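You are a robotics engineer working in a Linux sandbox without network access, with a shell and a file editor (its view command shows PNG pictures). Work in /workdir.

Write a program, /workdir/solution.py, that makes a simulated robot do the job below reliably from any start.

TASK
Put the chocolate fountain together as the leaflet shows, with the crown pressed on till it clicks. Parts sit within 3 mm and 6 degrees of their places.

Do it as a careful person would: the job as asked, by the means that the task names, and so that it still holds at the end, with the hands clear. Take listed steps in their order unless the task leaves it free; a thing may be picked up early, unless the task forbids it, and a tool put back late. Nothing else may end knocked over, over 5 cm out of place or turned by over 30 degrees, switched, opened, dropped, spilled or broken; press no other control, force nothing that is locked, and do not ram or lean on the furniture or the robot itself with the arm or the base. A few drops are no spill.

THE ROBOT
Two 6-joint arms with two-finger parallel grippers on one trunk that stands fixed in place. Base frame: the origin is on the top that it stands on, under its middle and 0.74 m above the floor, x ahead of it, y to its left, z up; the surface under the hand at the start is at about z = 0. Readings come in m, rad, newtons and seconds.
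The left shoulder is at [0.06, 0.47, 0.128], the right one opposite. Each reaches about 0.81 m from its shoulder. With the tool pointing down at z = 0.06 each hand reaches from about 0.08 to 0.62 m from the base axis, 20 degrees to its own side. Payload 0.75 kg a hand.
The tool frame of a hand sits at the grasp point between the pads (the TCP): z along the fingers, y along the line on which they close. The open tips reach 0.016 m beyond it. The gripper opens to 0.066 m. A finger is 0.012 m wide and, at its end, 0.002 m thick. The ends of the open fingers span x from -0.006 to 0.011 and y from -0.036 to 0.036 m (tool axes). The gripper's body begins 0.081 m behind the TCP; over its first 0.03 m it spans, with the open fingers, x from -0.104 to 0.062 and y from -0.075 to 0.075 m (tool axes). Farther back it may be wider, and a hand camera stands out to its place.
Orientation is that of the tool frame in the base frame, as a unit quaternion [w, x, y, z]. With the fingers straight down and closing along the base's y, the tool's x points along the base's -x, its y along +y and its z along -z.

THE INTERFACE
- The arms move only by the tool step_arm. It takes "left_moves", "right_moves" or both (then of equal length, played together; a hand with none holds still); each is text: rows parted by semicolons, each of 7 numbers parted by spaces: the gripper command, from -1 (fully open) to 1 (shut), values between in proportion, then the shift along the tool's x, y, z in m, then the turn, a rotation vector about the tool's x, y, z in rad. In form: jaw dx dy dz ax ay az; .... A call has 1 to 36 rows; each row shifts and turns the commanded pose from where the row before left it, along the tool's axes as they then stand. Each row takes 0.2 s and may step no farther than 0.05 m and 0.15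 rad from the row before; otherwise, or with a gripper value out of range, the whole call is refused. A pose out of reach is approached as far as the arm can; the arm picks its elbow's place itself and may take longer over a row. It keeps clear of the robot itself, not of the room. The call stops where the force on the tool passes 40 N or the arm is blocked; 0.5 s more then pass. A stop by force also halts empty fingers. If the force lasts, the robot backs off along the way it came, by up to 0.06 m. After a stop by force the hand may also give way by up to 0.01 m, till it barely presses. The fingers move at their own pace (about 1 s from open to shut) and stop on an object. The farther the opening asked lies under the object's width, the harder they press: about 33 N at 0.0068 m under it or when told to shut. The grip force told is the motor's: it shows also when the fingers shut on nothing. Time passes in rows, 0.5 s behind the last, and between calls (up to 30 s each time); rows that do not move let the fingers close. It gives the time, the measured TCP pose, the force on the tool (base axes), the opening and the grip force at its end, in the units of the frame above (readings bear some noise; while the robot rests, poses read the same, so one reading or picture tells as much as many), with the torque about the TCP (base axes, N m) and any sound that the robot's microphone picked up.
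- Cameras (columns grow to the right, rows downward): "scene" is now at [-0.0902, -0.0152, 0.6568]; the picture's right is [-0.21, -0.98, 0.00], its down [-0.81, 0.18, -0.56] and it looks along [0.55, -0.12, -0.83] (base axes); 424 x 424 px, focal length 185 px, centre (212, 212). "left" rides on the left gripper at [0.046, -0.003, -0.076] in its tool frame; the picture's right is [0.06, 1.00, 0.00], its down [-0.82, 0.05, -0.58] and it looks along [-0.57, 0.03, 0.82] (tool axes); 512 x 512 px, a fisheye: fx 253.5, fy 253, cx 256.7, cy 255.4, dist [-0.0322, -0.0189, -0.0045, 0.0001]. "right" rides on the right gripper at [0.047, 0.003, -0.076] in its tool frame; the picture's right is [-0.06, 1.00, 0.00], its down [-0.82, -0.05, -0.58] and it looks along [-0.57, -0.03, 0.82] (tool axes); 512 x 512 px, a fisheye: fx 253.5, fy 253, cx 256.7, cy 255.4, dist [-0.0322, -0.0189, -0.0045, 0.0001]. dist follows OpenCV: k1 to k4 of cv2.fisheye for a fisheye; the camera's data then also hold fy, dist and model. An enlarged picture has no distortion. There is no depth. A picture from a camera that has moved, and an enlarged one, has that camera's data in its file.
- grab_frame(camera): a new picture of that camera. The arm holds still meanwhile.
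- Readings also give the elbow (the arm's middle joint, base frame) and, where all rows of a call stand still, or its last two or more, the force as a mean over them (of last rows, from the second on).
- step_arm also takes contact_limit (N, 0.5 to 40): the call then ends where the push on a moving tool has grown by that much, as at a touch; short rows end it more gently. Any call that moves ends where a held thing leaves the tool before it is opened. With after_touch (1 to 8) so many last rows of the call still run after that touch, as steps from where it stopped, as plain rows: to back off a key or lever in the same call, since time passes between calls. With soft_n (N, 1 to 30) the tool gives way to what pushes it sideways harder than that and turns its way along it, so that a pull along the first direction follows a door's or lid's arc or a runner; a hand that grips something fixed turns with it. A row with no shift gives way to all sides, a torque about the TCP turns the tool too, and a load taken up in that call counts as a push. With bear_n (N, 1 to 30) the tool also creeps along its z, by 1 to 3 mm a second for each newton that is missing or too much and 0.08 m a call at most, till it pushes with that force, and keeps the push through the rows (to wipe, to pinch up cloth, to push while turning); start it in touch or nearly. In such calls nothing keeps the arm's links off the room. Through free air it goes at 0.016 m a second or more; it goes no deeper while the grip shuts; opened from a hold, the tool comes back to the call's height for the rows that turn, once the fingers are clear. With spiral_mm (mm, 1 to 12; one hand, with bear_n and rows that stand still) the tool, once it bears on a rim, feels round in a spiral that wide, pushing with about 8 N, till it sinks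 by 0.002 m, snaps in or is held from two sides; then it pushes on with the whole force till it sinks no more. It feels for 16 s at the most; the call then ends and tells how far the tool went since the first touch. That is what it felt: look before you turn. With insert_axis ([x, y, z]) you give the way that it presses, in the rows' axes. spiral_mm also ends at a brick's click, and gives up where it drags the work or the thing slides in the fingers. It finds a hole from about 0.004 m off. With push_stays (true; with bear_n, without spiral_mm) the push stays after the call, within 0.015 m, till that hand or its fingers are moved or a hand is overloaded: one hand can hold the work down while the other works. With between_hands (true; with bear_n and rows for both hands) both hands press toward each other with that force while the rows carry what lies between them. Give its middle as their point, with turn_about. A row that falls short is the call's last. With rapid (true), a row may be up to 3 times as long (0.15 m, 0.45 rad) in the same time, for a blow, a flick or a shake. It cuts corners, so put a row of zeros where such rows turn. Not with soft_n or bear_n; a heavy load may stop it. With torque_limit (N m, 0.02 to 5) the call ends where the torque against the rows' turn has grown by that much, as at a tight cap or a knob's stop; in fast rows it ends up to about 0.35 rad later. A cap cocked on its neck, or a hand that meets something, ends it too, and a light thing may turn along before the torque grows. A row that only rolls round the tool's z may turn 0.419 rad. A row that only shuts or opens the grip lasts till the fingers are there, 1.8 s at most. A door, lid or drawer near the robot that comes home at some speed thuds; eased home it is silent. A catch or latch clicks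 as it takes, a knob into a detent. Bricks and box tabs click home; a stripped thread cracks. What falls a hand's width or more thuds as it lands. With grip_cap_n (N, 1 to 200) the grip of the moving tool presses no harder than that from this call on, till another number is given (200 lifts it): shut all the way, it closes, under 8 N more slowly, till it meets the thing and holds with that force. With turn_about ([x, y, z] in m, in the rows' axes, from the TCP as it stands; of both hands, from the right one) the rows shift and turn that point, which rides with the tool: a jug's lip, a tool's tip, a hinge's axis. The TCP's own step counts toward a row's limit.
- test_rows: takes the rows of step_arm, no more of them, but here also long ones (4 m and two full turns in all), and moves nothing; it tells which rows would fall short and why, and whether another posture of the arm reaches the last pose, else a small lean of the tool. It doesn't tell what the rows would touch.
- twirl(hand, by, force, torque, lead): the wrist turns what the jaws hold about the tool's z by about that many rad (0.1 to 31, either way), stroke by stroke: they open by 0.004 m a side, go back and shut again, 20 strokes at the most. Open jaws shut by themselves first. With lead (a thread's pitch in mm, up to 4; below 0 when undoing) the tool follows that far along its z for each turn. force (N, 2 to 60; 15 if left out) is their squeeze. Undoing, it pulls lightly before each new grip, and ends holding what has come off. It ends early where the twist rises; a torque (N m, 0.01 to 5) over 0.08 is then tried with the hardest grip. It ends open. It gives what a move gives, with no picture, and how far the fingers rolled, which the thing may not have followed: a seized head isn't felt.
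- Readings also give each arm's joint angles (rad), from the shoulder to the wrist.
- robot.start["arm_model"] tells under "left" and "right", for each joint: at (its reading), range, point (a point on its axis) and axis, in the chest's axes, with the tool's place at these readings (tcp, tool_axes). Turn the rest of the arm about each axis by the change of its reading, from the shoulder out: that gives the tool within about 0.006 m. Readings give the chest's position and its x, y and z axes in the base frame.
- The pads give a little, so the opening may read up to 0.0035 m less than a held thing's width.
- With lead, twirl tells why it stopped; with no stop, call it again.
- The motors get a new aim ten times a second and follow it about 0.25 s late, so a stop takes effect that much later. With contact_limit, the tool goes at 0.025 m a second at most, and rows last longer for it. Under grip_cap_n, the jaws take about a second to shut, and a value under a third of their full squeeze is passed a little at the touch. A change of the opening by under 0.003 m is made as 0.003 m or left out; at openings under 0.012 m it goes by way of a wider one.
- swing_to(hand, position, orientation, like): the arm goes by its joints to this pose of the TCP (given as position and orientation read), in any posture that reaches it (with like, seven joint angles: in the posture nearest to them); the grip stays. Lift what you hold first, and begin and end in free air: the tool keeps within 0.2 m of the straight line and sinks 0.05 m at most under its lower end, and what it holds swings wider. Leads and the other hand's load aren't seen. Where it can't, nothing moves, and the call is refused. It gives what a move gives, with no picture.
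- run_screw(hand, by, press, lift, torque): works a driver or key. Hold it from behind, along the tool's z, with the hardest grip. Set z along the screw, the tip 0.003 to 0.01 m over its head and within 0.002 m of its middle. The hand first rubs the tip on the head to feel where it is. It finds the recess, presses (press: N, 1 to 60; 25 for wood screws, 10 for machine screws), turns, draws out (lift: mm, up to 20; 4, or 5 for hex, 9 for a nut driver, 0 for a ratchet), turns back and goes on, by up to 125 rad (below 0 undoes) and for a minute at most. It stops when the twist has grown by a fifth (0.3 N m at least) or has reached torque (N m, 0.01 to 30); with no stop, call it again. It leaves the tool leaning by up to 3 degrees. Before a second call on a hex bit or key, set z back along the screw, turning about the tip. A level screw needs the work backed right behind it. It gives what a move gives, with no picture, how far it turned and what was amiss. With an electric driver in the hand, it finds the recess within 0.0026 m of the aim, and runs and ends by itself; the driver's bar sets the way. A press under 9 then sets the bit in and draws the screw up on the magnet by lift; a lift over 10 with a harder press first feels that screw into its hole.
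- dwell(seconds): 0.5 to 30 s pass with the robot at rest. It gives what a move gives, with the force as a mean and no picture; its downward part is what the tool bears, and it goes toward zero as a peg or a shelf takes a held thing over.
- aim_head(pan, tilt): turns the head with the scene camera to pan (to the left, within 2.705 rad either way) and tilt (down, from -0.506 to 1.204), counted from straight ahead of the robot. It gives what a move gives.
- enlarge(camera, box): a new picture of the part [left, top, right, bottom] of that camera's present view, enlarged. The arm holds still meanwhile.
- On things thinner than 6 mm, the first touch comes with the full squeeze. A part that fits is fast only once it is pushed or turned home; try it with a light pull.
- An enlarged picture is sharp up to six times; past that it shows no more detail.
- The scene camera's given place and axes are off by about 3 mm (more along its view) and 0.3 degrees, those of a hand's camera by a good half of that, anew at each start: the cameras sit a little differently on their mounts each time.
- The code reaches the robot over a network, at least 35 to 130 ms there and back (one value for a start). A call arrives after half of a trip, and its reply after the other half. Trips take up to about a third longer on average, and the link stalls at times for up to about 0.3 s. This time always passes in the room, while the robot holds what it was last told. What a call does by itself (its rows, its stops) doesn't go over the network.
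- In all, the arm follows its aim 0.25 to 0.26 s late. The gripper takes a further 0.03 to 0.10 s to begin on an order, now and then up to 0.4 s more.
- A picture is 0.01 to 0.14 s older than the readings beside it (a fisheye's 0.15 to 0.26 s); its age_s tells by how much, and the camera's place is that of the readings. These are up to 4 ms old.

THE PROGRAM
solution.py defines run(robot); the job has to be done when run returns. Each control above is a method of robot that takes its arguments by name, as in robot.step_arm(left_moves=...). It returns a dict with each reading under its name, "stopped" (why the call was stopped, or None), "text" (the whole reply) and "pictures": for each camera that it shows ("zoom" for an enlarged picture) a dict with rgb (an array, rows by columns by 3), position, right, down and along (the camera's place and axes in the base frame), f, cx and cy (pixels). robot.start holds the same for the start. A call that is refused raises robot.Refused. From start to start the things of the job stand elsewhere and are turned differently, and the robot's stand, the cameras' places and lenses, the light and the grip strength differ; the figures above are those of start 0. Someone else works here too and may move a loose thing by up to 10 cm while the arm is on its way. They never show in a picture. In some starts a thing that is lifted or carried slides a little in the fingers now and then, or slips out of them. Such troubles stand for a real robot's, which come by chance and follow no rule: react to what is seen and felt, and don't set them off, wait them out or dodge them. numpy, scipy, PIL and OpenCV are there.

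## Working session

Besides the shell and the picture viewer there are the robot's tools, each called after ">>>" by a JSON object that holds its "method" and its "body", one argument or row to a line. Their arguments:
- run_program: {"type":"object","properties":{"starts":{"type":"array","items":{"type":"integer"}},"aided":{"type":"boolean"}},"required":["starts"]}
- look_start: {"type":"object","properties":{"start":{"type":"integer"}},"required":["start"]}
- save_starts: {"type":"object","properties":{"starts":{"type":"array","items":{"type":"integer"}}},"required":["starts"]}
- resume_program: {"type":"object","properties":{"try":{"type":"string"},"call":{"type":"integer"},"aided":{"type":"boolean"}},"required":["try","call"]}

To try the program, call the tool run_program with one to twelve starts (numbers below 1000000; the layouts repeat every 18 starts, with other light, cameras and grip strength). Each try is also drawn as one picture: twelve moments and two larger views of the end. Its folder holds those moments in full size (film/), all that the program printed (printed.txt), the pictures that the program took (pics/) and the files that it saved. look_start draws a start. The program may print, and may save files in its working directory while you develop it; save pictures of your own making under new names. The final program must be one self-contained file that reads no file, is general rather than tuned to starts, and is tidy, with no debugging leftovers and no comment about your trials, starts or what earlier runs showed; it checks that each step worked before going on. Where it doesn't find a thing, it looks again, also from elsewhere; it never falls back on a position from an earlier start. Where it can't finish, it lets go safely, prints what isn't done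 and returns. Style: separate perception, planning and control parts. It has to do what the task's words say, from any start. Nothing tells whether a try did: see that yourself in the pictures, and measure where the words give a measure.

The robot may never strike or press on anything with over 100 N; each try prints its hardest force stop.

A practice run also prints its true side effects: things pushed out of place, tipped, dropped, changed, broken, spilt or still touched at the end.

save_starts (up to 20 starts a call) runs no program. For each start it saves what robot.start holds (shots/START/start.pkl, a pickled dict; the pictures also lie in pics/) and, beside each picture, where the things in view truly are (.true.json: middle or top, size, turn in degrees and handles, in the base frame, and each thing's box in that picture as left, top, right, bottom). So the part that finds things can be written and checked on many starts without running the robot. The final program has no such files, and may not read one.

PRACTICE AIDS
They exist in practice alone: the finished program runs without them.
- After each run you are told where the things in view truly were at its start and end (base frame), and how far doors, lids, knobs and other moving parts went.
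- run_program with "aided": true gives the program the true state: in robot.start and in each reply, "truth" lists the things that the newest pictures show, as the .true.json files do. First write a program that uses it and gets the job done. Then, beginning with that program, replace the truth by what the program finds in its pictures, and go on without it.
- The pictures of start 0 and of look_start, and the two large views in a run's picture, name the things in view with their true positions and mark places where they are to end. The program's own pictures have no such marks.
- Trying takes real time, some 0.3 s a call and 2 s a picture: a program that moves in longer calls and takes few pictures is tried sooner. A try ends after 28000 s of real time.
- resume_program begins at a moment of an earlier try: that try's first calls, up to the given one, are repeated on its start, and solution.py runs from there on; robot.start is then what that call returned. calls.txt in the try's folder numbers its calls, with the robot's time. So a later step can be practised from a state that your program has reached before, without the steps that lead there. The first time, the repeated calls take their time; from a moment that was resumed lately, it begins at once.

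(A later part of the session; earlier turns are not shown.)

View /workdir/pics/a.png

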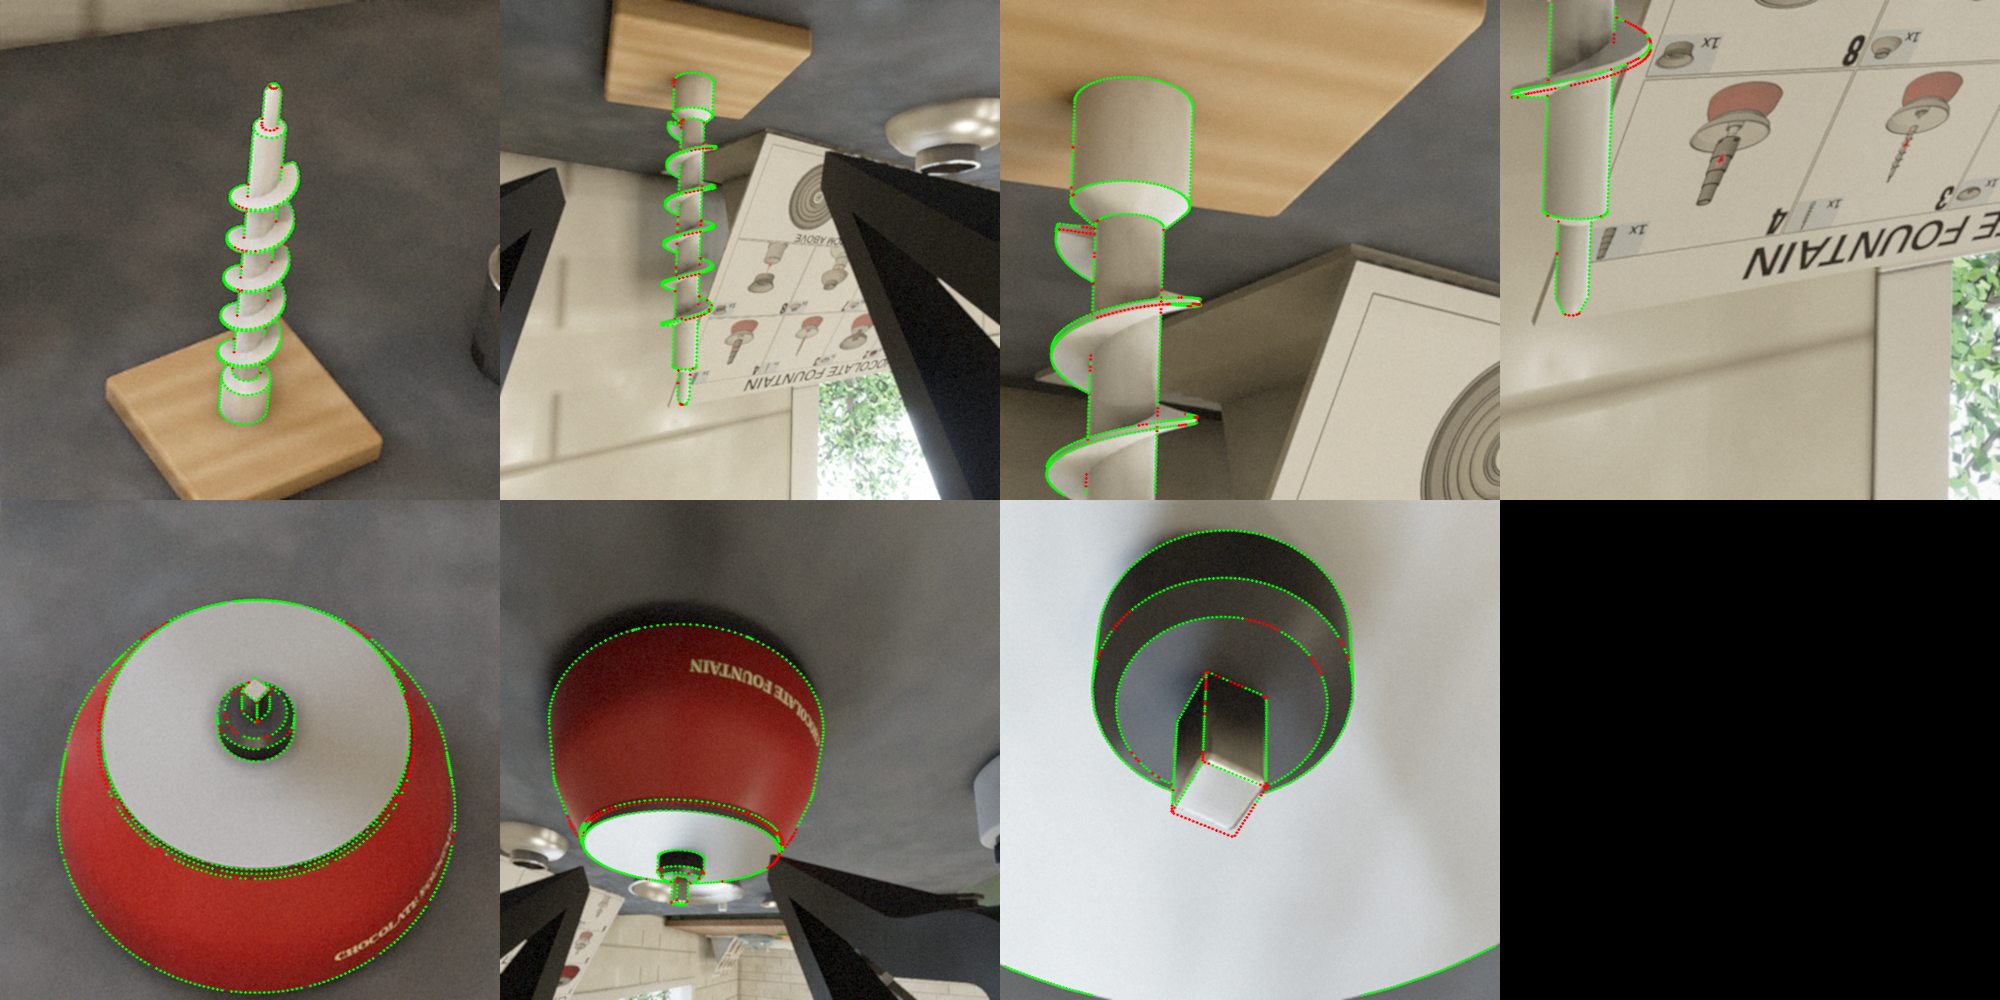

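```bash
cd /workdir && ls . src dev runs && cat src/a_math.py src/b_shapes.py
```

```text
.:
dev
mont.py
pics
runs
shots
solution.py
src
start0
tab.py

dev:
V.json
armerr.py
armfit.py
armfit2.py
cal.py
cal2.py
e1.py
e2.py
e3.py
e4.py
e5.py
e6.py
e7.py
gcal.py
grip.py
prof.py
rect.py
t1.py
t2.py
t3.py
t4.py
t5.py
t6.py
util.py
x0.py

runs:
002_start1
003_start0
004_start0
005_start0
006_start0
006_start10
006_start5
007_start0
007_start5
008_start0
009_start0
010_start0

src:
a_math.py
b_shapes.py
c_picture.py
d_match.py
e_arm.py
f_parts.py
"""Assembles the chocolate fountain in the order of its leaflet."""
import itertools

import cv2
import numpy as np
from scipy import ndimage
from scipy.spatial import ConvexHull, cKDTree
from scipy.spatial.transform import Rotation

MM = 1e-3
DEG = np.pi / 180
UP = np.array([0.0, 0.0, 1.0])
HANDS = ("left", "right")


# ======================================================================================
# Rigid motions
# ======================================================================================

def rot(v):
    """Rotation matrix of a rotation vector."""
    return cv2.Rodrigues(np.asarray(v, float))[0]


def rotvec(R):
    return Rotation.from_matrix(R).as_rotvec()


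def about_y(a):
    c, s = np.cos(a), np.sin(a)
    return np.array([[c, 0, s], [0, 1, 0], [-s, 0, c]])


def about_z(a):
    c, s = np.cos(a), np.sin(a)
    return np.array([[c, -s, 0], [s, c, 0], [0, 0, 1]])


def pose(p=(0, 0, 0), R=None):
    T = np.eye(4)
    T[:3, 3] = p
    if R is not None:
        T[:3, :3] = R
    return T


def inv(T):
    return pose(-T[:3, :3].T @ T[:3, 3], T[:3, :3].T)


def apply(T, points):
    return np.asarray(points) @ T[:3, :3].T + T[:3, 3]


def nudge(T, twist):
    """T shifted and turned along its own axes."""
    return T @ pose(twist[:3], rot(twist[3:]))


def twist_between(A, B):
    M = inv(A) @ B
    return np.r_[M[:3, 3], rotvec(M[:3, :3])]


def adjoint(T):
    """Takes twists along T's own axes to the axes in which T is given."""
    R = T[:3, :3]
    return np.block([[R, np.cross(T[:3, 3], R.T).T], [np.zeros((3, 3)), R]])


def scatter(mm, degrees):
    """Covariance of a twist, from its standard deviations."""
    return np.diag(np.r_[np.ones(3) * mm * MM, np.ones(3) * degrees * DEG] ** 2)


def shifted(T, d):
    return pose(T[:3, 3] + d, T[:3, :3])


def turned(T, v, about):
    """T turned by the base-frame rotation vector v about a point."""
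    R = rot(v)
    return pose(about + R @ (T[:3, 3] - about), R @ T[:3, :3])


def unit(v):
    return v / (np.linalg.norm(v, axis=-1, keepdims=True) + 1e-12)


def wrap(a, period=2 * np.pi):
    return (a + period / 2) % period - period / 2


def swing(a, b):
    """Rotation vector of the shortest turn that takes direction a to direction b."""
    axis = np.cross(a, b)
    return unit(axis) * np.arctan2(np.linalg.norm(axis), a @ b)


def lean(T):
    return np.arccos(np.clip(T[2, 2], -1, 1))


def heading(T):
    return np.arctan2(T[1, 0] - T[0, 1], T[0, 0] + T[1, 1])


# ======================================================================================
# Shapes
# ======================================================================================

def along_line(line, spacing):
    """Evenly spaced points of a polyline, and its direction at each."""
    run = np.r_[0, np.cumsum(np.linalg.norm(np.diff(line, axis=0), axis=1))]
    count = max(1, int(round(run[-1] / spacing)))
    at = (np.arange(count) + 0.5) / count * run[-1]
    piece = np.searchsorted(run, at) - 1
    tangents = unit(line[piece + 1] - line[piece])
    return line[piece] + tangents * (at - run[piece])[:, None], tangents


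class Lathe:
    """A turned body, from its closed profile (radius, height in mm, counter-clockwise).

    `faint` lists the profile's corners that give no dependable edge."""

    def __init__(self, profile, faint=()):
        self.a = np.array(profile, float) * MM
        self.b = np.roll(self.a, -1, 0)
        d = self.b - self.a
        self.length = np.linalg.norm(d, axis=1)
        self.normal = np.c_[d[:, 1], -d[:, 0]] / self.length[:, None]
        self.faint = set(faint)
        self.radius, self.height = self.a.max(0)
        self.middle = UP * self.height / 2

    def edges(self, eye, spacing):
        """Points, tangents and curve numbers of the edges seen from eye."""
        far, towards = np.hypot(eye[0], eye[1]) + 1e-9, np.arctan2(eye[1], eye[0])
        found = []

        def add(number, phi, rz, tangent, normal):
            c, s = np.cos(phi), np.sin(phi)
            rz = np.broadcast_to(rz, (len(phi), 2))
            tr, tphi, tz = tangent
            found.append(np.c_[rz[:, 0] * c, rz[:, 0] * s, rz[:, 1],
                               tr * c - tphi * s, tr * s + tphi * c, np.full(len(phi), tz),
                               normal[0] * c, normal[0] * s, np.full(len(phi), normal[1]),
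                               np.full(len(phi), number)])

        for i, (r, z) in enumerate(self.a):
            before, after = self.normal[i - 1], self.normal[i]
            if r > 0 and i not in self.faint:
                count = max(12, int(2 * np.pi * r / spacing))
                phi = np.arange(count) * 2 * np.pi / count
                facing = [n[0] * (far * np.cos(phi - towards) - r) + n[1] * (eye[2] - z) > 0
                          for n in (before, after)]
                convex = before[0] * after[1] - before[1] * after[0] > 0
                keep = (facing[0] ^ facing[1]) & convex
                if before @ after < np.cos(40 * DEG):
                    keep |= facing[0] & facing[1]
                add(3 * i, phi[keep], (r, z), (0, 1, 0), unit(before + after))
            if after[0] > 0.05 and not {i, (i + 1) % len(self.a)} <= self.faint:
                limb = (after[0] * r - after[1] * (eye[2] - z)) / (after[0] * far)
                count = int(round(self.length[i] / spacing))
                if abs(limb) < 1 and count:
                    along = (np.arange(count)[:, None] + 0.5) / count
                    for k, side in ((1, 1), (2, -1)):
                        add(3 * i + k, np.full(count, towards + side * np.arccos(limb)),
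                            self.a[i] + along * (self.b[i] - self.a[i]),
                            (-after[1], 0, after[0]), after)
        rows = np.vstack(found)
        rows = rows[~self.hides(eye, rows[:, :3] + 0.25 * MM * rows[:, 6:9])]
        return rows[:, :3], rows[:, 3:6], rows[:, 9].astype(int)

    def hides(self, eye, points):
        """Which of the points this body hides from eye."""
        d = eye - points
        miss = np.linalg.norm(np.cross(self.middle - points, unit(d)), axis=1)
        near = miss < np.hypot(self.radius, self.height / 2)
        (x, y, z), (dx, dy, dz) = points[near].T[:, :, None], d[near].T[:, :, None]
        nr, nz = self.normal.T
        rest = (self.normal * self.a).sum(1) - nz * z
        A = nr ** 2 * (dx * dx + dy * dy) - (nz * dz) ** 2
        B = nr ** 2 * (x * dx + y * dy) + rest * nz * dz
        C = nr ** 2 * (x * x + y * y) - rest ** 2
        root = np.sqrt(np.maximum(B * B - A * C, 0))
        A = np.where(np.abs(A) < 1e-18, 1e-18, A)
        hidden = np.zeros(len(points), bool)
        for t in ((-B + root) / A, (-B - root) / A):
            r, h = np.hypot(x + t * dx, y + t * dy) - self.a[:, 0], z + t * dz - self.a[:, 1]
            along = h * nr - r * nz
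            hidden[near] |= ((t > 0) & (t < 1) & (np.abs(r * nr + h * nz) < 1e-6)
                             & (along >= 0) & (along <= self.length)).any(1)
        return hidden

    def surface(self, spacing):
        rings = np.vstack([self.a, along_line(np.vstack([self.a, self.a[:1]]), spacing)[0]])
        return np.array([(r * np.cos(phi), r * np.sin(phi), z) for r, z in rings for phi in
                         np.linspace(0, 2 * np.pi, int(2 * np.pi * r / spacing) + 3)[1:]])


class Screw:
    """A thin right-handed flight (mm) that rises from the height `start` on the x axis."""

    def __init__(self, inner, outer, start, pitch, turns, thickness):
        self.inner, self.outer, self.start = inner * MM, outer * MM, start * MM
        self.rise, self.sweep = pitch * MM / (2 * np.pi), turns * 2 * np.pi
        self.thickness = thickness * MM
        phi = np.linspace(0, self.sweep, int(48 * turns))
        rim = np.c_[self.outer * np.cos(phi), self.outer * np.sin(phi), self.start + self.rise * phi]
        root = rim * (inner / outer, inner / outer, 1)
        self.lines = [rim, np.array([root[0], rim[0]]), np.array([root[-1], rim[-1]])]
        self.middle = UP * rim[:, 2].mean()

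    def edges(self, eye, spacing):
        found = []
        for k, (line, side) in enumerate(itertools.product(self.lines, (1, -1))):
            points, tangents = along_line(line + side * UP * self.thickness / 2, spacing)
            outward = unit(points * (1, 1, 0))
            face = side * (UP - np.cross(UP, outward) * self.rise / self.outer)
            facing = [((eye - points) * n).sum(1) > 0 for n in (outward, face)]
            keep = (facing[0] | facing[1]) & ~self.hides(eye, points + MM * unit(eye - points))
            found.append((points[keep], tangents[keep], np.full(keep.sum(), k)))
        return tuple(np.concatenate(column) for column in zip(*found))

    def hides(self, eye, points):
        d = unit(eye - points)
        flat = (d[:, :2] ** 2).sum(1) + 1e-9
        nearest = -(points[:, :2] * d[:, :2]).sum(1) / flat
        half = nearest ** 2 - ((points[:, :2] ** 2).sum(1) - self.outer ** 2) / flat
        half = np.sqrt(np.maximum(half, 0))
        steps = np.maximum(nearest[:, None] + half[:, None] * np.linspace(-1, 1, 13), 0)
        x, y, z = np.moveaxis(points[:, None] + steps[..., None] * d[:, None], -1, 0)
        height = (z - self.start) / self.rise
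        level = np.floor((height - np.unwrap(np.arctan2(y, x))) / (2 * np.pi))
        within = (height[:, 1:] > 0) & (height[:, 1:] < self.sweep)
        return ((np.diff(level) != 0) & within).any(1)

    def surface(self, spacing):
        return along_line(self.lines[0], spacing)[0]


class Hull:
    """A convex body, from its corners in mm; edges show between the first `outlined` of them."""

    def __init__(self, corners, outlined=None):
        self.corners = np.array(corners, float) * MM
        hull = ConvexHull(self.corners)
        self.faces = self.corners[hull.simplices]
        self.planes = np.unique(np.round(hull.equations, 7), axis=0)
        self.middle = (self.corners.min(0) + self.corners.max(0)) / 2
        self.reach = np.linalg.norm(self.corners - self.middle, axis=1).max()
        self.creases = []
        for i, others in enumerate(hull.neighbors):
            for k in others[others > i]:
                ends = np.intersect1d(hull.simplices[i], hull.simplices[k])
                normals = hull.equations[[i, k], :3]
                if normals[0] @ normals[1] < 0.999 and ends.max() < (outlined or len(corners)):
                    self.creases.append((self.corners[ends], normals))

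    @classmethod
    def box(cls, x, y, z):
        return cls(list(itertools.product(x, y, z)))

    def distance(self, points):
        """A lower bound of the points' distance; below zero inside."""
        return (points @ self.planes[:, :3].T + self.planes[:, 3]).max(-1)

    def edges(self, eye, spacing):
        found = [(np.zeros((0, 3)), np.zeros((0, 3)), np.zeros(0, int))]
        for k, (ends, normals) in enumerate(self.creases):
            if (normals @ (eye - ends[0]) > 0).any():
                points, tangents = along_line(ends, spacing)
                found.append((points, tangents, np.full(len(points), k)))
        return tuple(np.concatenate(column) for column in zip(*found))

    def hides(self, eye, points, margin=0.0):
        start = points @ self.planes[:, :3].T + self.planes[:, 3] - margin
        rate = (eye - points) @ self.planes[:, :3].T + 1e-12
        t = -start / rate
        enter = np.where(rate < 0, t, 0).max(1)
        leave = np.where(rate > 0, t, 1).min(1)
        return np.maximum(enter, 0) < np.minimum(leave, 1)

    def surface(self, spacing):
        points = []
        for face in self.faces:
            n = int(np.linalg.norm(face - np.roll(face, 1, 0), axis=1).max() / spacing) + 1
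            points.append(np.array([(i, k, n - i - k) for i in range(n + 1)
                                    for k in range(n + 1 - i)]) @ face / n)
        points = np.vstack([self.corners] + points)
        return points[np.unique(np.rint(points / (0.7 * spacing)), axis=0, return_index=True)[1]]


class Group:
    """Several shapes, each with its pose in the group, that hide one another."""

    def __init__(self, members):
        self.members = [(shape, T, inv(T)) for shape, T in members]
        self.middle = np.mean([apply(T, shape.middle) for shape, T in members], 0)

    @classmethod
    def of(cls, *shapes):
        return cls([(shape, pose()) for shape in shapes])

    def edges(self, eye, spacing):
        found, first = [], 0
        for k, (shape, T, back) in enumerate(self.members):
            points, tangents, curves = shape.edges(apply(back, eye), spacing)
            points = apply(T, points)
            keep = ~self.hides(eye, points + 0.5 * MM * unit(eye - points), but=k)
            found.append((points[keep], tangents[keep] @ T[:3, :3].T, curves[keep] + first))
            first += 100 * (1 + curves.max(initial=0) // 100)
        return tuple(np.concatenate(column) for column in zip(*found))

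    def hides(self, eye, points, but=None):
        hidden = np.zeros(len(points), bool)
        for k, (shape, _, back) in enumerate(self.members):
            if k != but:
                hidden |= shape.hides(apply(back, eye), apply(back, points))
        return hidden

    def surface(self, spacing):
        return np.vstack([apply(T, shape.surface(spacing)) for shape, T, _ in self.members])
```

```bash
cd /workdir && cat src/c_picture.py src/d_match.py src/e_arm.py src/f_parts.py
```

```text
# ======================================================================================
# Perception: pictures and their edges
# ======================================================================================

class Picture:
    """A camera picture with its lens, its stated pose and its edge maps."""

    DIRECTIONS = 8

    def __init__(self, data):
        self.rgb = np.asarray(data["rgb"])
        self.size = np.array(self.rgb.shape[1::-1])
        axes = np.column_stack([data["right"], data["down"], data["along"]])
        self.stated = pose(data["position"], Rotation.from_matrix(axes).as_matrix())
        self.focal = np.array([data["f"], data.get("fy", data["f"])], float)
        self.centre = np.array([data["cx"], data["cy"]], float) - 0.5
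        self.dist = np.asarray(data["dist"]) if data.get("model") == "fisheye" else None
        self._gradient, self._maps = None, {}

    def project(self, points):
        """Pixels of points that are given in the camera's frame."""
        xy, z = points[..., :2], points[..., 2:]
        if self.dist is None:
            return self.centre + self.focal * xy / np.maximum(z, 1e-3)
        r = np.linalg.norm(xy, axis=-1, keepdims=True) + 1e-12
        angle = np.arctan2(r, z)
        inner = np.minimum(angle, 1.25)
        bent = angle * (1 + sum(k * inner ** (2 * i + 2) for i, k in enumerate(self.dist)))
        return self.centre + self.focal * xy * bent / r

    def slopes(self, points):
        """Change of the pixels with the points: N x 2 x 3."""
        return np.stack([(self.project(points + d) - self.project(points - d)) / 2e-5
                         for d in np.eye(3) * 1e-5], -1)

    def inside(self, pixels, border=4):
        ok = ((pixels > border) & (pixels < self.size - 1 - border)).all(-1)
        if self.dist is not None:
            ok &= np.linalg.norm((pixels - self.centre) / self.focal, axis=-1) < 0.98
        return ok

    def gradient(self):
        """Slopes of brightness and of two colour differences, in units of the grain."""
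        if self._gradient is None:
            r, g, b = np.moveaxis(self.rgb.astype(np.float32), -1, 0)
            layers = []
            for layer, blur, weight in ((0.3 * r + 0.5 * g + 0.2 * b, 0.8, 1.0),
                                        (r - g, 1.2, 0.4), (b - (r + g) / 2, 1.2, 0.4)):
                layer = cv2.GaussianBlur(layer, (0, 0), blur)
                slope = np.dstack([cv2.Scharr(layer, cv2.CV_32F, 1, 0),
                                   cv2.Scharr(layer, cv2.CV_32F, 0, 1)]) / 32
                layers.append(slope * weight / max(1.48 * np.median(np.abs(slope)), 0.3))
            self._gradient = np.concatenate(layers, -1).astype(np.float32)
        return self._gradient

    def slope_across(self, pixels, normals, offsets):
        """Edge strength on lines across the given edge points: N x len(offsets)."""
        gradient, total = self.gradient(), 0
        tangents = np.c_[-normals[:, 1], normals[:, 0]]
        line = pixels[:, None] + offsets[None, :, None] * normals[:, None]
        for along in (-1.5, 0, 1.5):
            at = (line + along * tangents[:, None]).astype(np.float32)
            total = total + np.concatenate(
                [cv2.remap(np.ascontiguousarray(gradient[..., k:k + 2]), at, None, cv2.INTER_LINEAR)
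                 for k in (0, 2, 4)], -1).reshape(len(pixels), len(offsets), 3, 2)
        across = np.linalg.norm((total * normals[:, None, None]).sum(-1), axis=-1) / 3
        along = np.linalg.norm((total * tangents[:, None, None]).sum(-1), axis=-1) / 3
        return across, along

    def nearness(self, reach):
        """For each edge direction, a map of how near an edge of that direction lies, less
        what is usual round about."""
        if reach not in self._maps:
            g = self.gradient().reshape(*self.rgb.shape[:2], 3, 2)
            xx, yy = (g[..., 0] ** 2).sum(-1), (g[..., 1] ** 2).sum(-1)
            xy = (g[..., 0] * g[..., 1]).sum(-1)
            xx, yy, xy = (cv2.GaussianBlur(m, (0, 0), 0.7) for m in (xx, yy, xy))
            angle = 0.5 * np.arctan2(2 * xy, xx - yy)
            size = np.sqrt(np.hypot(xx - yy, 2 * xy))
            v, u = np.indices(size.shape, dtype=np.float32)
            crest = np.ones(size.shape, bool)
            for side in (1, -1):
                crest &= size >= cv2.remap(size, u + side * np.cos(angle), v + side * np.sin(angle),
                                           cv2.INTER_LINEAR)
            strength = crest * np.clip((size - 1.5) / (size + 2), 0, 1)
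            span = np.arange(-int(2 * reach), int(2 * reach) + 1)
            maps = []
            for k in range(self.DIRECTIONS):
                off = wrap(angle - k * np.pi / self.DIRECTIONS, np.pi)
                layer = (strength * np.exp(-0.5 * (off / (14 * DEG)) ** 2)).astype(np.float32)
                fading = 0.5 * (span / reach) ** 2
                layer = np.log(layer + 1e-4)
                layer = ndimage.grey_dilation(layer, structure=-fading[None])
                layer = np.exp(ndimage.grey_dilation(layer, structure=-fading[:, None]))
                maps.append(layer - 0.7 * cv2.GaussianBlur(layer, (0, 0), 5 * reach))
            self._maps[reach] = np.array(maps)
        return self._maps[reach]

    def score(self, pixels, normals, reach):
        """Nearness of a like-directed edge for each edge point."""
        maps = self.nearness(reach)
        k = np.rint(np.arctan2(normals[..., 1], normals[..., 0]) * self.DIRECTIONS / np.pi)
        u, v = np.moveaxis(np.clip(np.rint(pixels), 0, self.size - 1).astype(int), -1, 0)
        return maps[k.astype(int) % self.DIRECTIONS, v, u] * self.inside(pixels, 1)


# ======================================================================================
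# Perception: fitting a shape to the edges of a picture
# ======================================================================================

class Outline:
    """The edge points that a shape shows in a picture when it has the pose `M` there."""

    def __init__(self, picture, shape, M, hidden=None, gap=5.0, most=700, border=4):
        self.picture, self.M = picture, M
        middle = apply(M, shape.middle)
        reach = np.linalg.norm(middle) if picture.dist is not None else max(middle[2], 0.05)
        self.scale = picture.focal[0] / max(reach, 0.05)
        self.grain = max(1.0, 0.15 * MM * self.scale)
        points, tangents, curves = shape.edges(inv(M)[:3, 3], max(gap / self.scale, 0.4 * MM))
        seen = apply(M, points)
        keep = picture.inside(picture.project(seen), border) & (seen[:, 2] > 0.01)
        self.whole = int(keep.sum())
        if hidden is not None and keep.any():
            keep[keep] = ~hidden(seen[keep])
        keep = np.flatnonzero(keep)
        self.share = len(keep) / max(self.whole, 1)
        self.gap = gap * max(len(keep) / most, 1)
        if len(keep) > most:
            keep = keep[np.linspace(0, len(keep) - 1, most).astype(int)]
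        self.points, self.tangents, self.curves = points[keep], tangents[keep], curves[keep]
        self.move(M)
        self.crowded = self.find_crowded()

    def __len__(self):
        return len(self.points)

    def move(self, M):
        self.M = M
        seen = apply(M, self.points)
        self.pixels = self.picture.project(seen)
        slopes = self.picture.slopes(seen) @ M[:3, :3]
        run = np.einsum("nij,nj->ni", slopes, self.tangents)
        self.normals = unit(np.c_[run[:, 1], -run[:, 0]])
        self.flow = np.concatenate([slopes, np.cross(self.points[:, None], slopes)], -1)
        self.across = np.einsum("ni,nij->nj", self.normals, self.flow)
        self.fineness = np.linalg.norm(self.across[:, :3], axis=1)

    def find_crowded(self):
        """Points with another edge so close beside them that the two blur into one."""
        d = self.pixels[None] - self.pixels[:, None]
        across = np.abs(np.einsum("ijk,ik->ij", d, self.normals))
        beside = (across < 3.5) & (across > 0.3) & ((d ** 2).sum(-1) < 12 + (0.6 * self.gap) ** 2)
        alike = np.abs(self.normals @ self.normals.T) > 0.85
        return (beside & alike & (self.curves[None] != self.curves[:, None])).any(1)

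    def scores(self, twists, reach):
        """How well the outline meets edges under each of many changes of pose."""
        result = []
        for part in np.array_split(twists, 1 + len(twists) // 1500):
            R = self.M[:3, :3] @ Rotation.from_rotvec(part[:, 3:]).as_matrix()
            seen = self.points @ R.transpose(0, 2, 1) + apply(self.M, part[:, :3])[:, None]
            result.append(self.picture.score(self.picture.project(seen), self.normals, reach).mean(1))
        return np.concatenate(result)

    def snap(self, width):
        """Distance across each point to the likeliest edge, and how much that edge counts."""
        half = np.ceil(2.5 * width + 1)
        offsets = np.arange(-half, half + 0.25, 0.5)
        across, along = self.picture.slope_across(self.pixels, self.normals, offsets)
        left, middle, right = across[:, :-2], across[:, 1:-1], across[:, 2:]
        crest = (middle > left) & (middle >= right) & (middle > 1.6 * along[:, 1:-1])
        at = offsets[1:-1] + 0.25 * (left - right) / np.minimum(left - 2 * middle + right, -1e-6) * crest
        strength = crest * np.clip((middle - 1.5) / (middle + 2), 0, 1)
        worth = strength * np.exp(-0.5 * (at / width) ** 2)
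        best = (np.arange(len(at)), worth.argmax(1))
        return at[best], worth[best]

    def evidence(self, width):
        """Normal equations of the edges' distances. Errors along one curve are not independent,
        so a curve's weight levels off with its length."""
        off, worth = self.snap(width * self.grain)
        per_curve = np.bincount(self.curves, worth)[self.curves] * self.gap
        weight = worth * self.gap / (20 + per_curve / 10)
        weight /= 0.5 ** 2 + (0.1 * MM * self.fineness) ** 2 + 1.5 ** 2 * self.crowded
        return self.across.T @ (self.across * weight[:, None]), self.across.T @ (weight * off)


class Match:
    """The outcome of a fit: the pose in the camera's frame, what the edges alone say about it
    (`information`, `pull`) and the share of the outline that lies on edges (`support`)."""

    def __init__(self, outline, twist, width):
        self.M, self.twist, self.outline = outline.M, twist, outline
        self.information, self.pull = outline.evidence(width)
        self.support = float(np.mean(outline.snap(outline.grain)[1]))
        self.length = len(outline) * outline.gap


def refine(picture, shape, M0, prior, twist, hidden, widths):
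    """Robust Gauss-Newton fit of the outline to the nearest edges."""
    for width in widths:
        outline = Outline(picture, shape, nudge(M0, twist), hidden)
        if len(outline) < 12:
            return None
        for _ in range(3):
            information, pull = outline.evidence(width)
            outline.move(nudge(outline.M, np.linalg.solve(information + prior, pull - prior @ twist)))
            twist = twist_between(M0, outline.M)
    return Match(outline, twist, width)


def search(outline, spread, keep=4):
    """Coarse-to-fine search, within the prior `spread`, for the poses that meet most edges."""
    root = np.linalg.cholesky(spread)
    _, sizes, axes = np.linalg.svd(outline.flow.reshape(-1, 6) @ root, full_matrices=False)
    sizes = sizes / np.sqrt(len(outline))
    to_twist = axes @ root.T
    reach = 2.0
    while reach < 16 and (reach < sizes[2] / 1.5 or sizes[0] * sizes[1] > 90 * reach ** 2):
        reach *= 2

    def rate(z):
        return outline.scores(z @ to_twist, reach) - 0.004 * (z ** 2).sum(1)

    def leaders(z, value, count):
        chosen = []
        for i in np.argsort(-value)[:40 * count]:
            if all(np.linalg.norm((z[i] - z[k]) * sizes) > 1.5 * reach for k in chosen):
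                chosen.append(i)
                if len(chosen) == count:
                    break
        return z[chosen], value[chosen]

    grid = [np.arange(-int(3.5 * s / reach), int(3.5 * s / reach) + 1) * reach / s for s in sizes[:2]]
    z = np.array([(a, b, 0, 0, 0, 0) for a in grid[0] for b in grid[1] if a * a + b * b < 12.5], float)
    z, value = leaders(z, rate(z), 12)
    random = np.random.default_rng(0)
    while True:
        value = rate(z)
        for stride in (1.2, 0.8, 0.5):
            steps = random.normal(size=(len(z), 60, 6)) * np.minimum(stride * reach / sizes, 0.8)
            trials = z[:, None] + steps
            rated = rate(trials.reshape(-1, 6)).reshape(len(z), -1)
            better = rated.max(1) > value
            z[better] = trials[np.arange(len(z)), rated.argmax(1)][better]
            value = np.maximum(value, rated.max(1))
        z, value = leaders(z, value, max(keep, len(z) * 2 // 3))
        if reach <= 2:
            return z[:keep] @ to_twist
        reach /= 2


def match(picture, shape, M, spread, hidden=None):
    """Finds the shape near the pose M, whose covariance is `spread`."""
    spread = spread + np.diag([1e-10] * 3 + [1e-8] * 3)
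    outline = Outline(picture, shape, M, hidden, most=220, border=-20)
    if len(outline) < 12:
        return None
    prior = np.linalg.inv(spread)
    fits = [refine(picture, shape, M, prior, twist, hidden, (2.0, 1.2))
            for twist in search(outline, spread)]
    fits = [f for f in fits if f is not None]
    if not fits:
        return None
    longest = max(f.length for f in fits)
    best = max(fits, key=lambda f: f.support * np.sqrt(f.length / longest)
               - 0.004 * f.twist @ prior @ f.twist)
    best = refine(picture, shape, M, prior, best.twist, hidden, (1.0, 0.8))
    if best is not None:
        best.surprise = float(np.sqrt(best.twist @ prior @ best.twist))
    return best


# ======================================================================================
# The arm's kinematics
# ======================================================================================

def tool_axes(bearing, tilt, roll=0.0):
    """The tool pointing down, then raised by `tilt` towards `bearing`."""
    return about_z(bearing) @ about_y(np.pi - tilt) @ about_z(roll)


class Kinematics:
    """Joints: waist, shoulder, elbow, forearm roll, wrist pitch, wrist roll; the left arm's
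    rolls are mirrored so that both arms share the same formulas."""

    USED = [0, 1, 3, 4, 5, 6]
    UPPER, FORE, HAND, KINK = np.hypot(0.3, 0.06), 0.3, 0.2, np.arctan2(0.06, 0.3)

    def __init__(self, hand, start):
        model = start["arm_model"][hand]
        self.shoulder = np.array(model["point"][1]) + start["chest position"]
        side = np.sign(model["axis"][0][2])
        self.signs = np.array([side, 1, 1, side, 1, side])
        self.low, self.high = np.array(model["range"])[self.USED].T

    def joints(self, reading):
        return np.array(reading)[self.USED] * self.signs

    def frames(self, q):
        """Elbow, wrist and tool pose."""
        waist = about_z(q[0])
        elbow = self.shoulder + self.UPPER * (waist @ about_y(q[1] + self.KINK))[:, 2]
        forearm = waist @ about_y(q[1] + q[2])
        wrist = elbow + self.FORE * forearm[:, 2]
        R = forearm @ about_z(q[3]) @ about_y(q[4]) @ about_z(q[5])
        return elbow, wrist, pose(wrist + self.HAND * R[:, 2], R)

    def tool(self, q):
        return self.frames(q)[2]

    def jacobian(self, q, point=None):
        """Shift of a point on the tool, and the tool's turn, per turn of each joint."""
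        elbow, wrist, T = self.frames(q)
        forearm = about_z(q[0]) @ about_y(q[1] + q[2])
        axes = np.array([UP, forearm[:, 1], forearm[:, 1], forearm[:, 2],
                         (forearm @ about_z(q[3]))[:, 1], T[:3, 2]])
        pivots = np.array([self.shoulder, self.shoulder, elbow, wrist, wrist, wrist])
        return np.r_[np.cross(axes, (T[:3, 3] if point is None else point) - pivots).T, axes.T]

    def solve(self, T, near=None):
        """Joints that reach T, with the forearm rolled least or nearest to `near`."""
        w = T[:3, 3] - self.HAND * T[:3, 2] - self.shoulder
        reach = np.linalg.norm(w)
        if not 0.1 < reach < self.UPPER + self.FORE:
            return None
        inner = np.arccos((self.UPPER ** 2 + reach ** 2 - self.FORE ** 2) / (2 * self.UPPER * reach))
        outer = np.arccos((self.FORE ** 2 + reach ** 2 - self.UPPER ** 2) / (2 * self.FORE * reach))
        waist, slope = np.arctan2(w[1], w[0]), np.arccos(w[2] / reach)
        shoulder = slope - inner - self.KINK
        R = (about_z(waist) @ about_y(slope + outer)).T @ T[:3, :3]
        roll = wrap(np.arctan2(R[1, 2], R[0, 2]) - (0 if near is None else near[3]), np.pi)
        roll += 0 if near is None else near[3]
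        R = about_z(roll).T @ R
        return np.array([waist, shoulder, slope + outer - shoulder, roll,
                         np.arctan2(R[0, 2], R[2, 2]), np.arctan2(R[1, 0], R[1, 1])])

    def slack(self, q):
        """The least angle left before a joint's end."""
        return -1.0 if q is None else float(np.minimum(q - self.low, self.high - q).min())

    def bearing(self, point):
        return np.arctan2(*(point - self.shoulder)[1::-1])


# ======================================================================================
# What the parts and the gripper look like (mm)
# ======================================================================================

def tier(rim, knee, collar, bore):
    return Lathe([(rim - 2, 0), (rim, 0), (rim - 3.6, 10), (knee, 18.6), (collar, 22), (collar, 34.5),
                  (collar - 0.5, 35), (bore, 35), (bore, 21), (knee, 16), (rim - 5.5, 9)], faint=[6])


SHAPES = {
    "base": Lathe([(0, 0), (79.3, 0), (83.7, 6.6), (78.7, 35), (69, 56), (62, 66), (60, 66), (60, 70),
                   (14.87, 70), (14.87, 80), (11.94, 83), (0, 83)], faint=[1]),
    "basin": Lathe([(15.1, 0), (58, 0), (81, 15), (90.3, 33.5), (92, 34.9), (92, 35), (88, 35), (78, 15),
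                    (55, 2), (18.25, 2), (18.25, 15.1), (15.1, 15.1)], faint=[0, 3, 4]),
    "auger": Lathe([(0, 0), (10.48, 0), (10.48, 18), (6, 22), (6, 149.3), (5, 150.3), (3.05, 150.3),
                    (3.05, 165), (1.5, 168), (0, 168)], faint=[5, 7]),
    "tower": Lathe([(20.4, 0), (26.4, 0), (26.4, 49.3), (25.7, 50), (23.4, 50), (23.4, 85.3), (22.7, 86),
                    (20.4, 86), (20.4, 121.3), (19.7, 122), (17.4, 122), (17.4, 165.3), (16.7, 166),
                    (13.8, 166), (13.8, 25), (20.4, 15)], faint=[3, 6, 9, 12]),
    "large tier": tier(70, 47, 26.5, 23.9),
    "middle tier": tier(56, 38.5, 23.5, 20.9),
    "small tier": tier(43, 30.5, 20.5, 17.9),
    "crown": Lathe([(17.5, 0), (20.4, 0), (20.4, 11), (28, 21.9), (28, 22), (27, 22), (19.15, 10.2),
                    (13.8, 10.2), (13.8, 7.4), (17.5, 7.4)], faint=[3, 5]),
    "guide": Lathe([(4.95, 0), (12.6, 0), (13.63, 1), (13.63, 7.75), (17, 7.75), (17, 10.35), (8.92, 10.35),
                    (8.92, 33.1), (8.05, 34), (3.23, 34), (3.23, 3)]),
}

FINGER = [(x, y, z) for z, xs, ys in ((16, (-5.5, 5.5), (0, 2)), (-38, (-20, 31), (3, 23)),
                                      (-56, (-25, 35), (3, 25)), (-78, (-21, 26), (3, 25)))
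          for x in xs for y in ys]
FINGERS = {side: Hull([(x, side * y, z) for x, y, z in FINGER]) for side in (1, -1)}
HAND_BODY = [
    Hull.box((-22, 25), (-76, 76), (-106, -77)),
    Hull.box((-36, 28), (-32, 32), (-232, -90)),
    Hull([(x, y, z) for x, z in ((-104, -94), (-118, -119), (-75, -139), (-30, -132), (-30, -104))
          for y in (-26, 26)]),
]
HAND_CAMERA = Hull.box((25, 62), (-11, 11), (-93, -70))


def hand_hulls(gap, camera=True):
    """The gripper's convex pieces, each with its offset in the tool's frame."""
    pieces = [(FINGERS[side], np.array([0, side * gap / 2, 0])) for side in (1, -1)]
    return pieces + [(hull, np.zeros(3)) for hull in HAND_BODY + [HAND_CAMERA] * camera]
```

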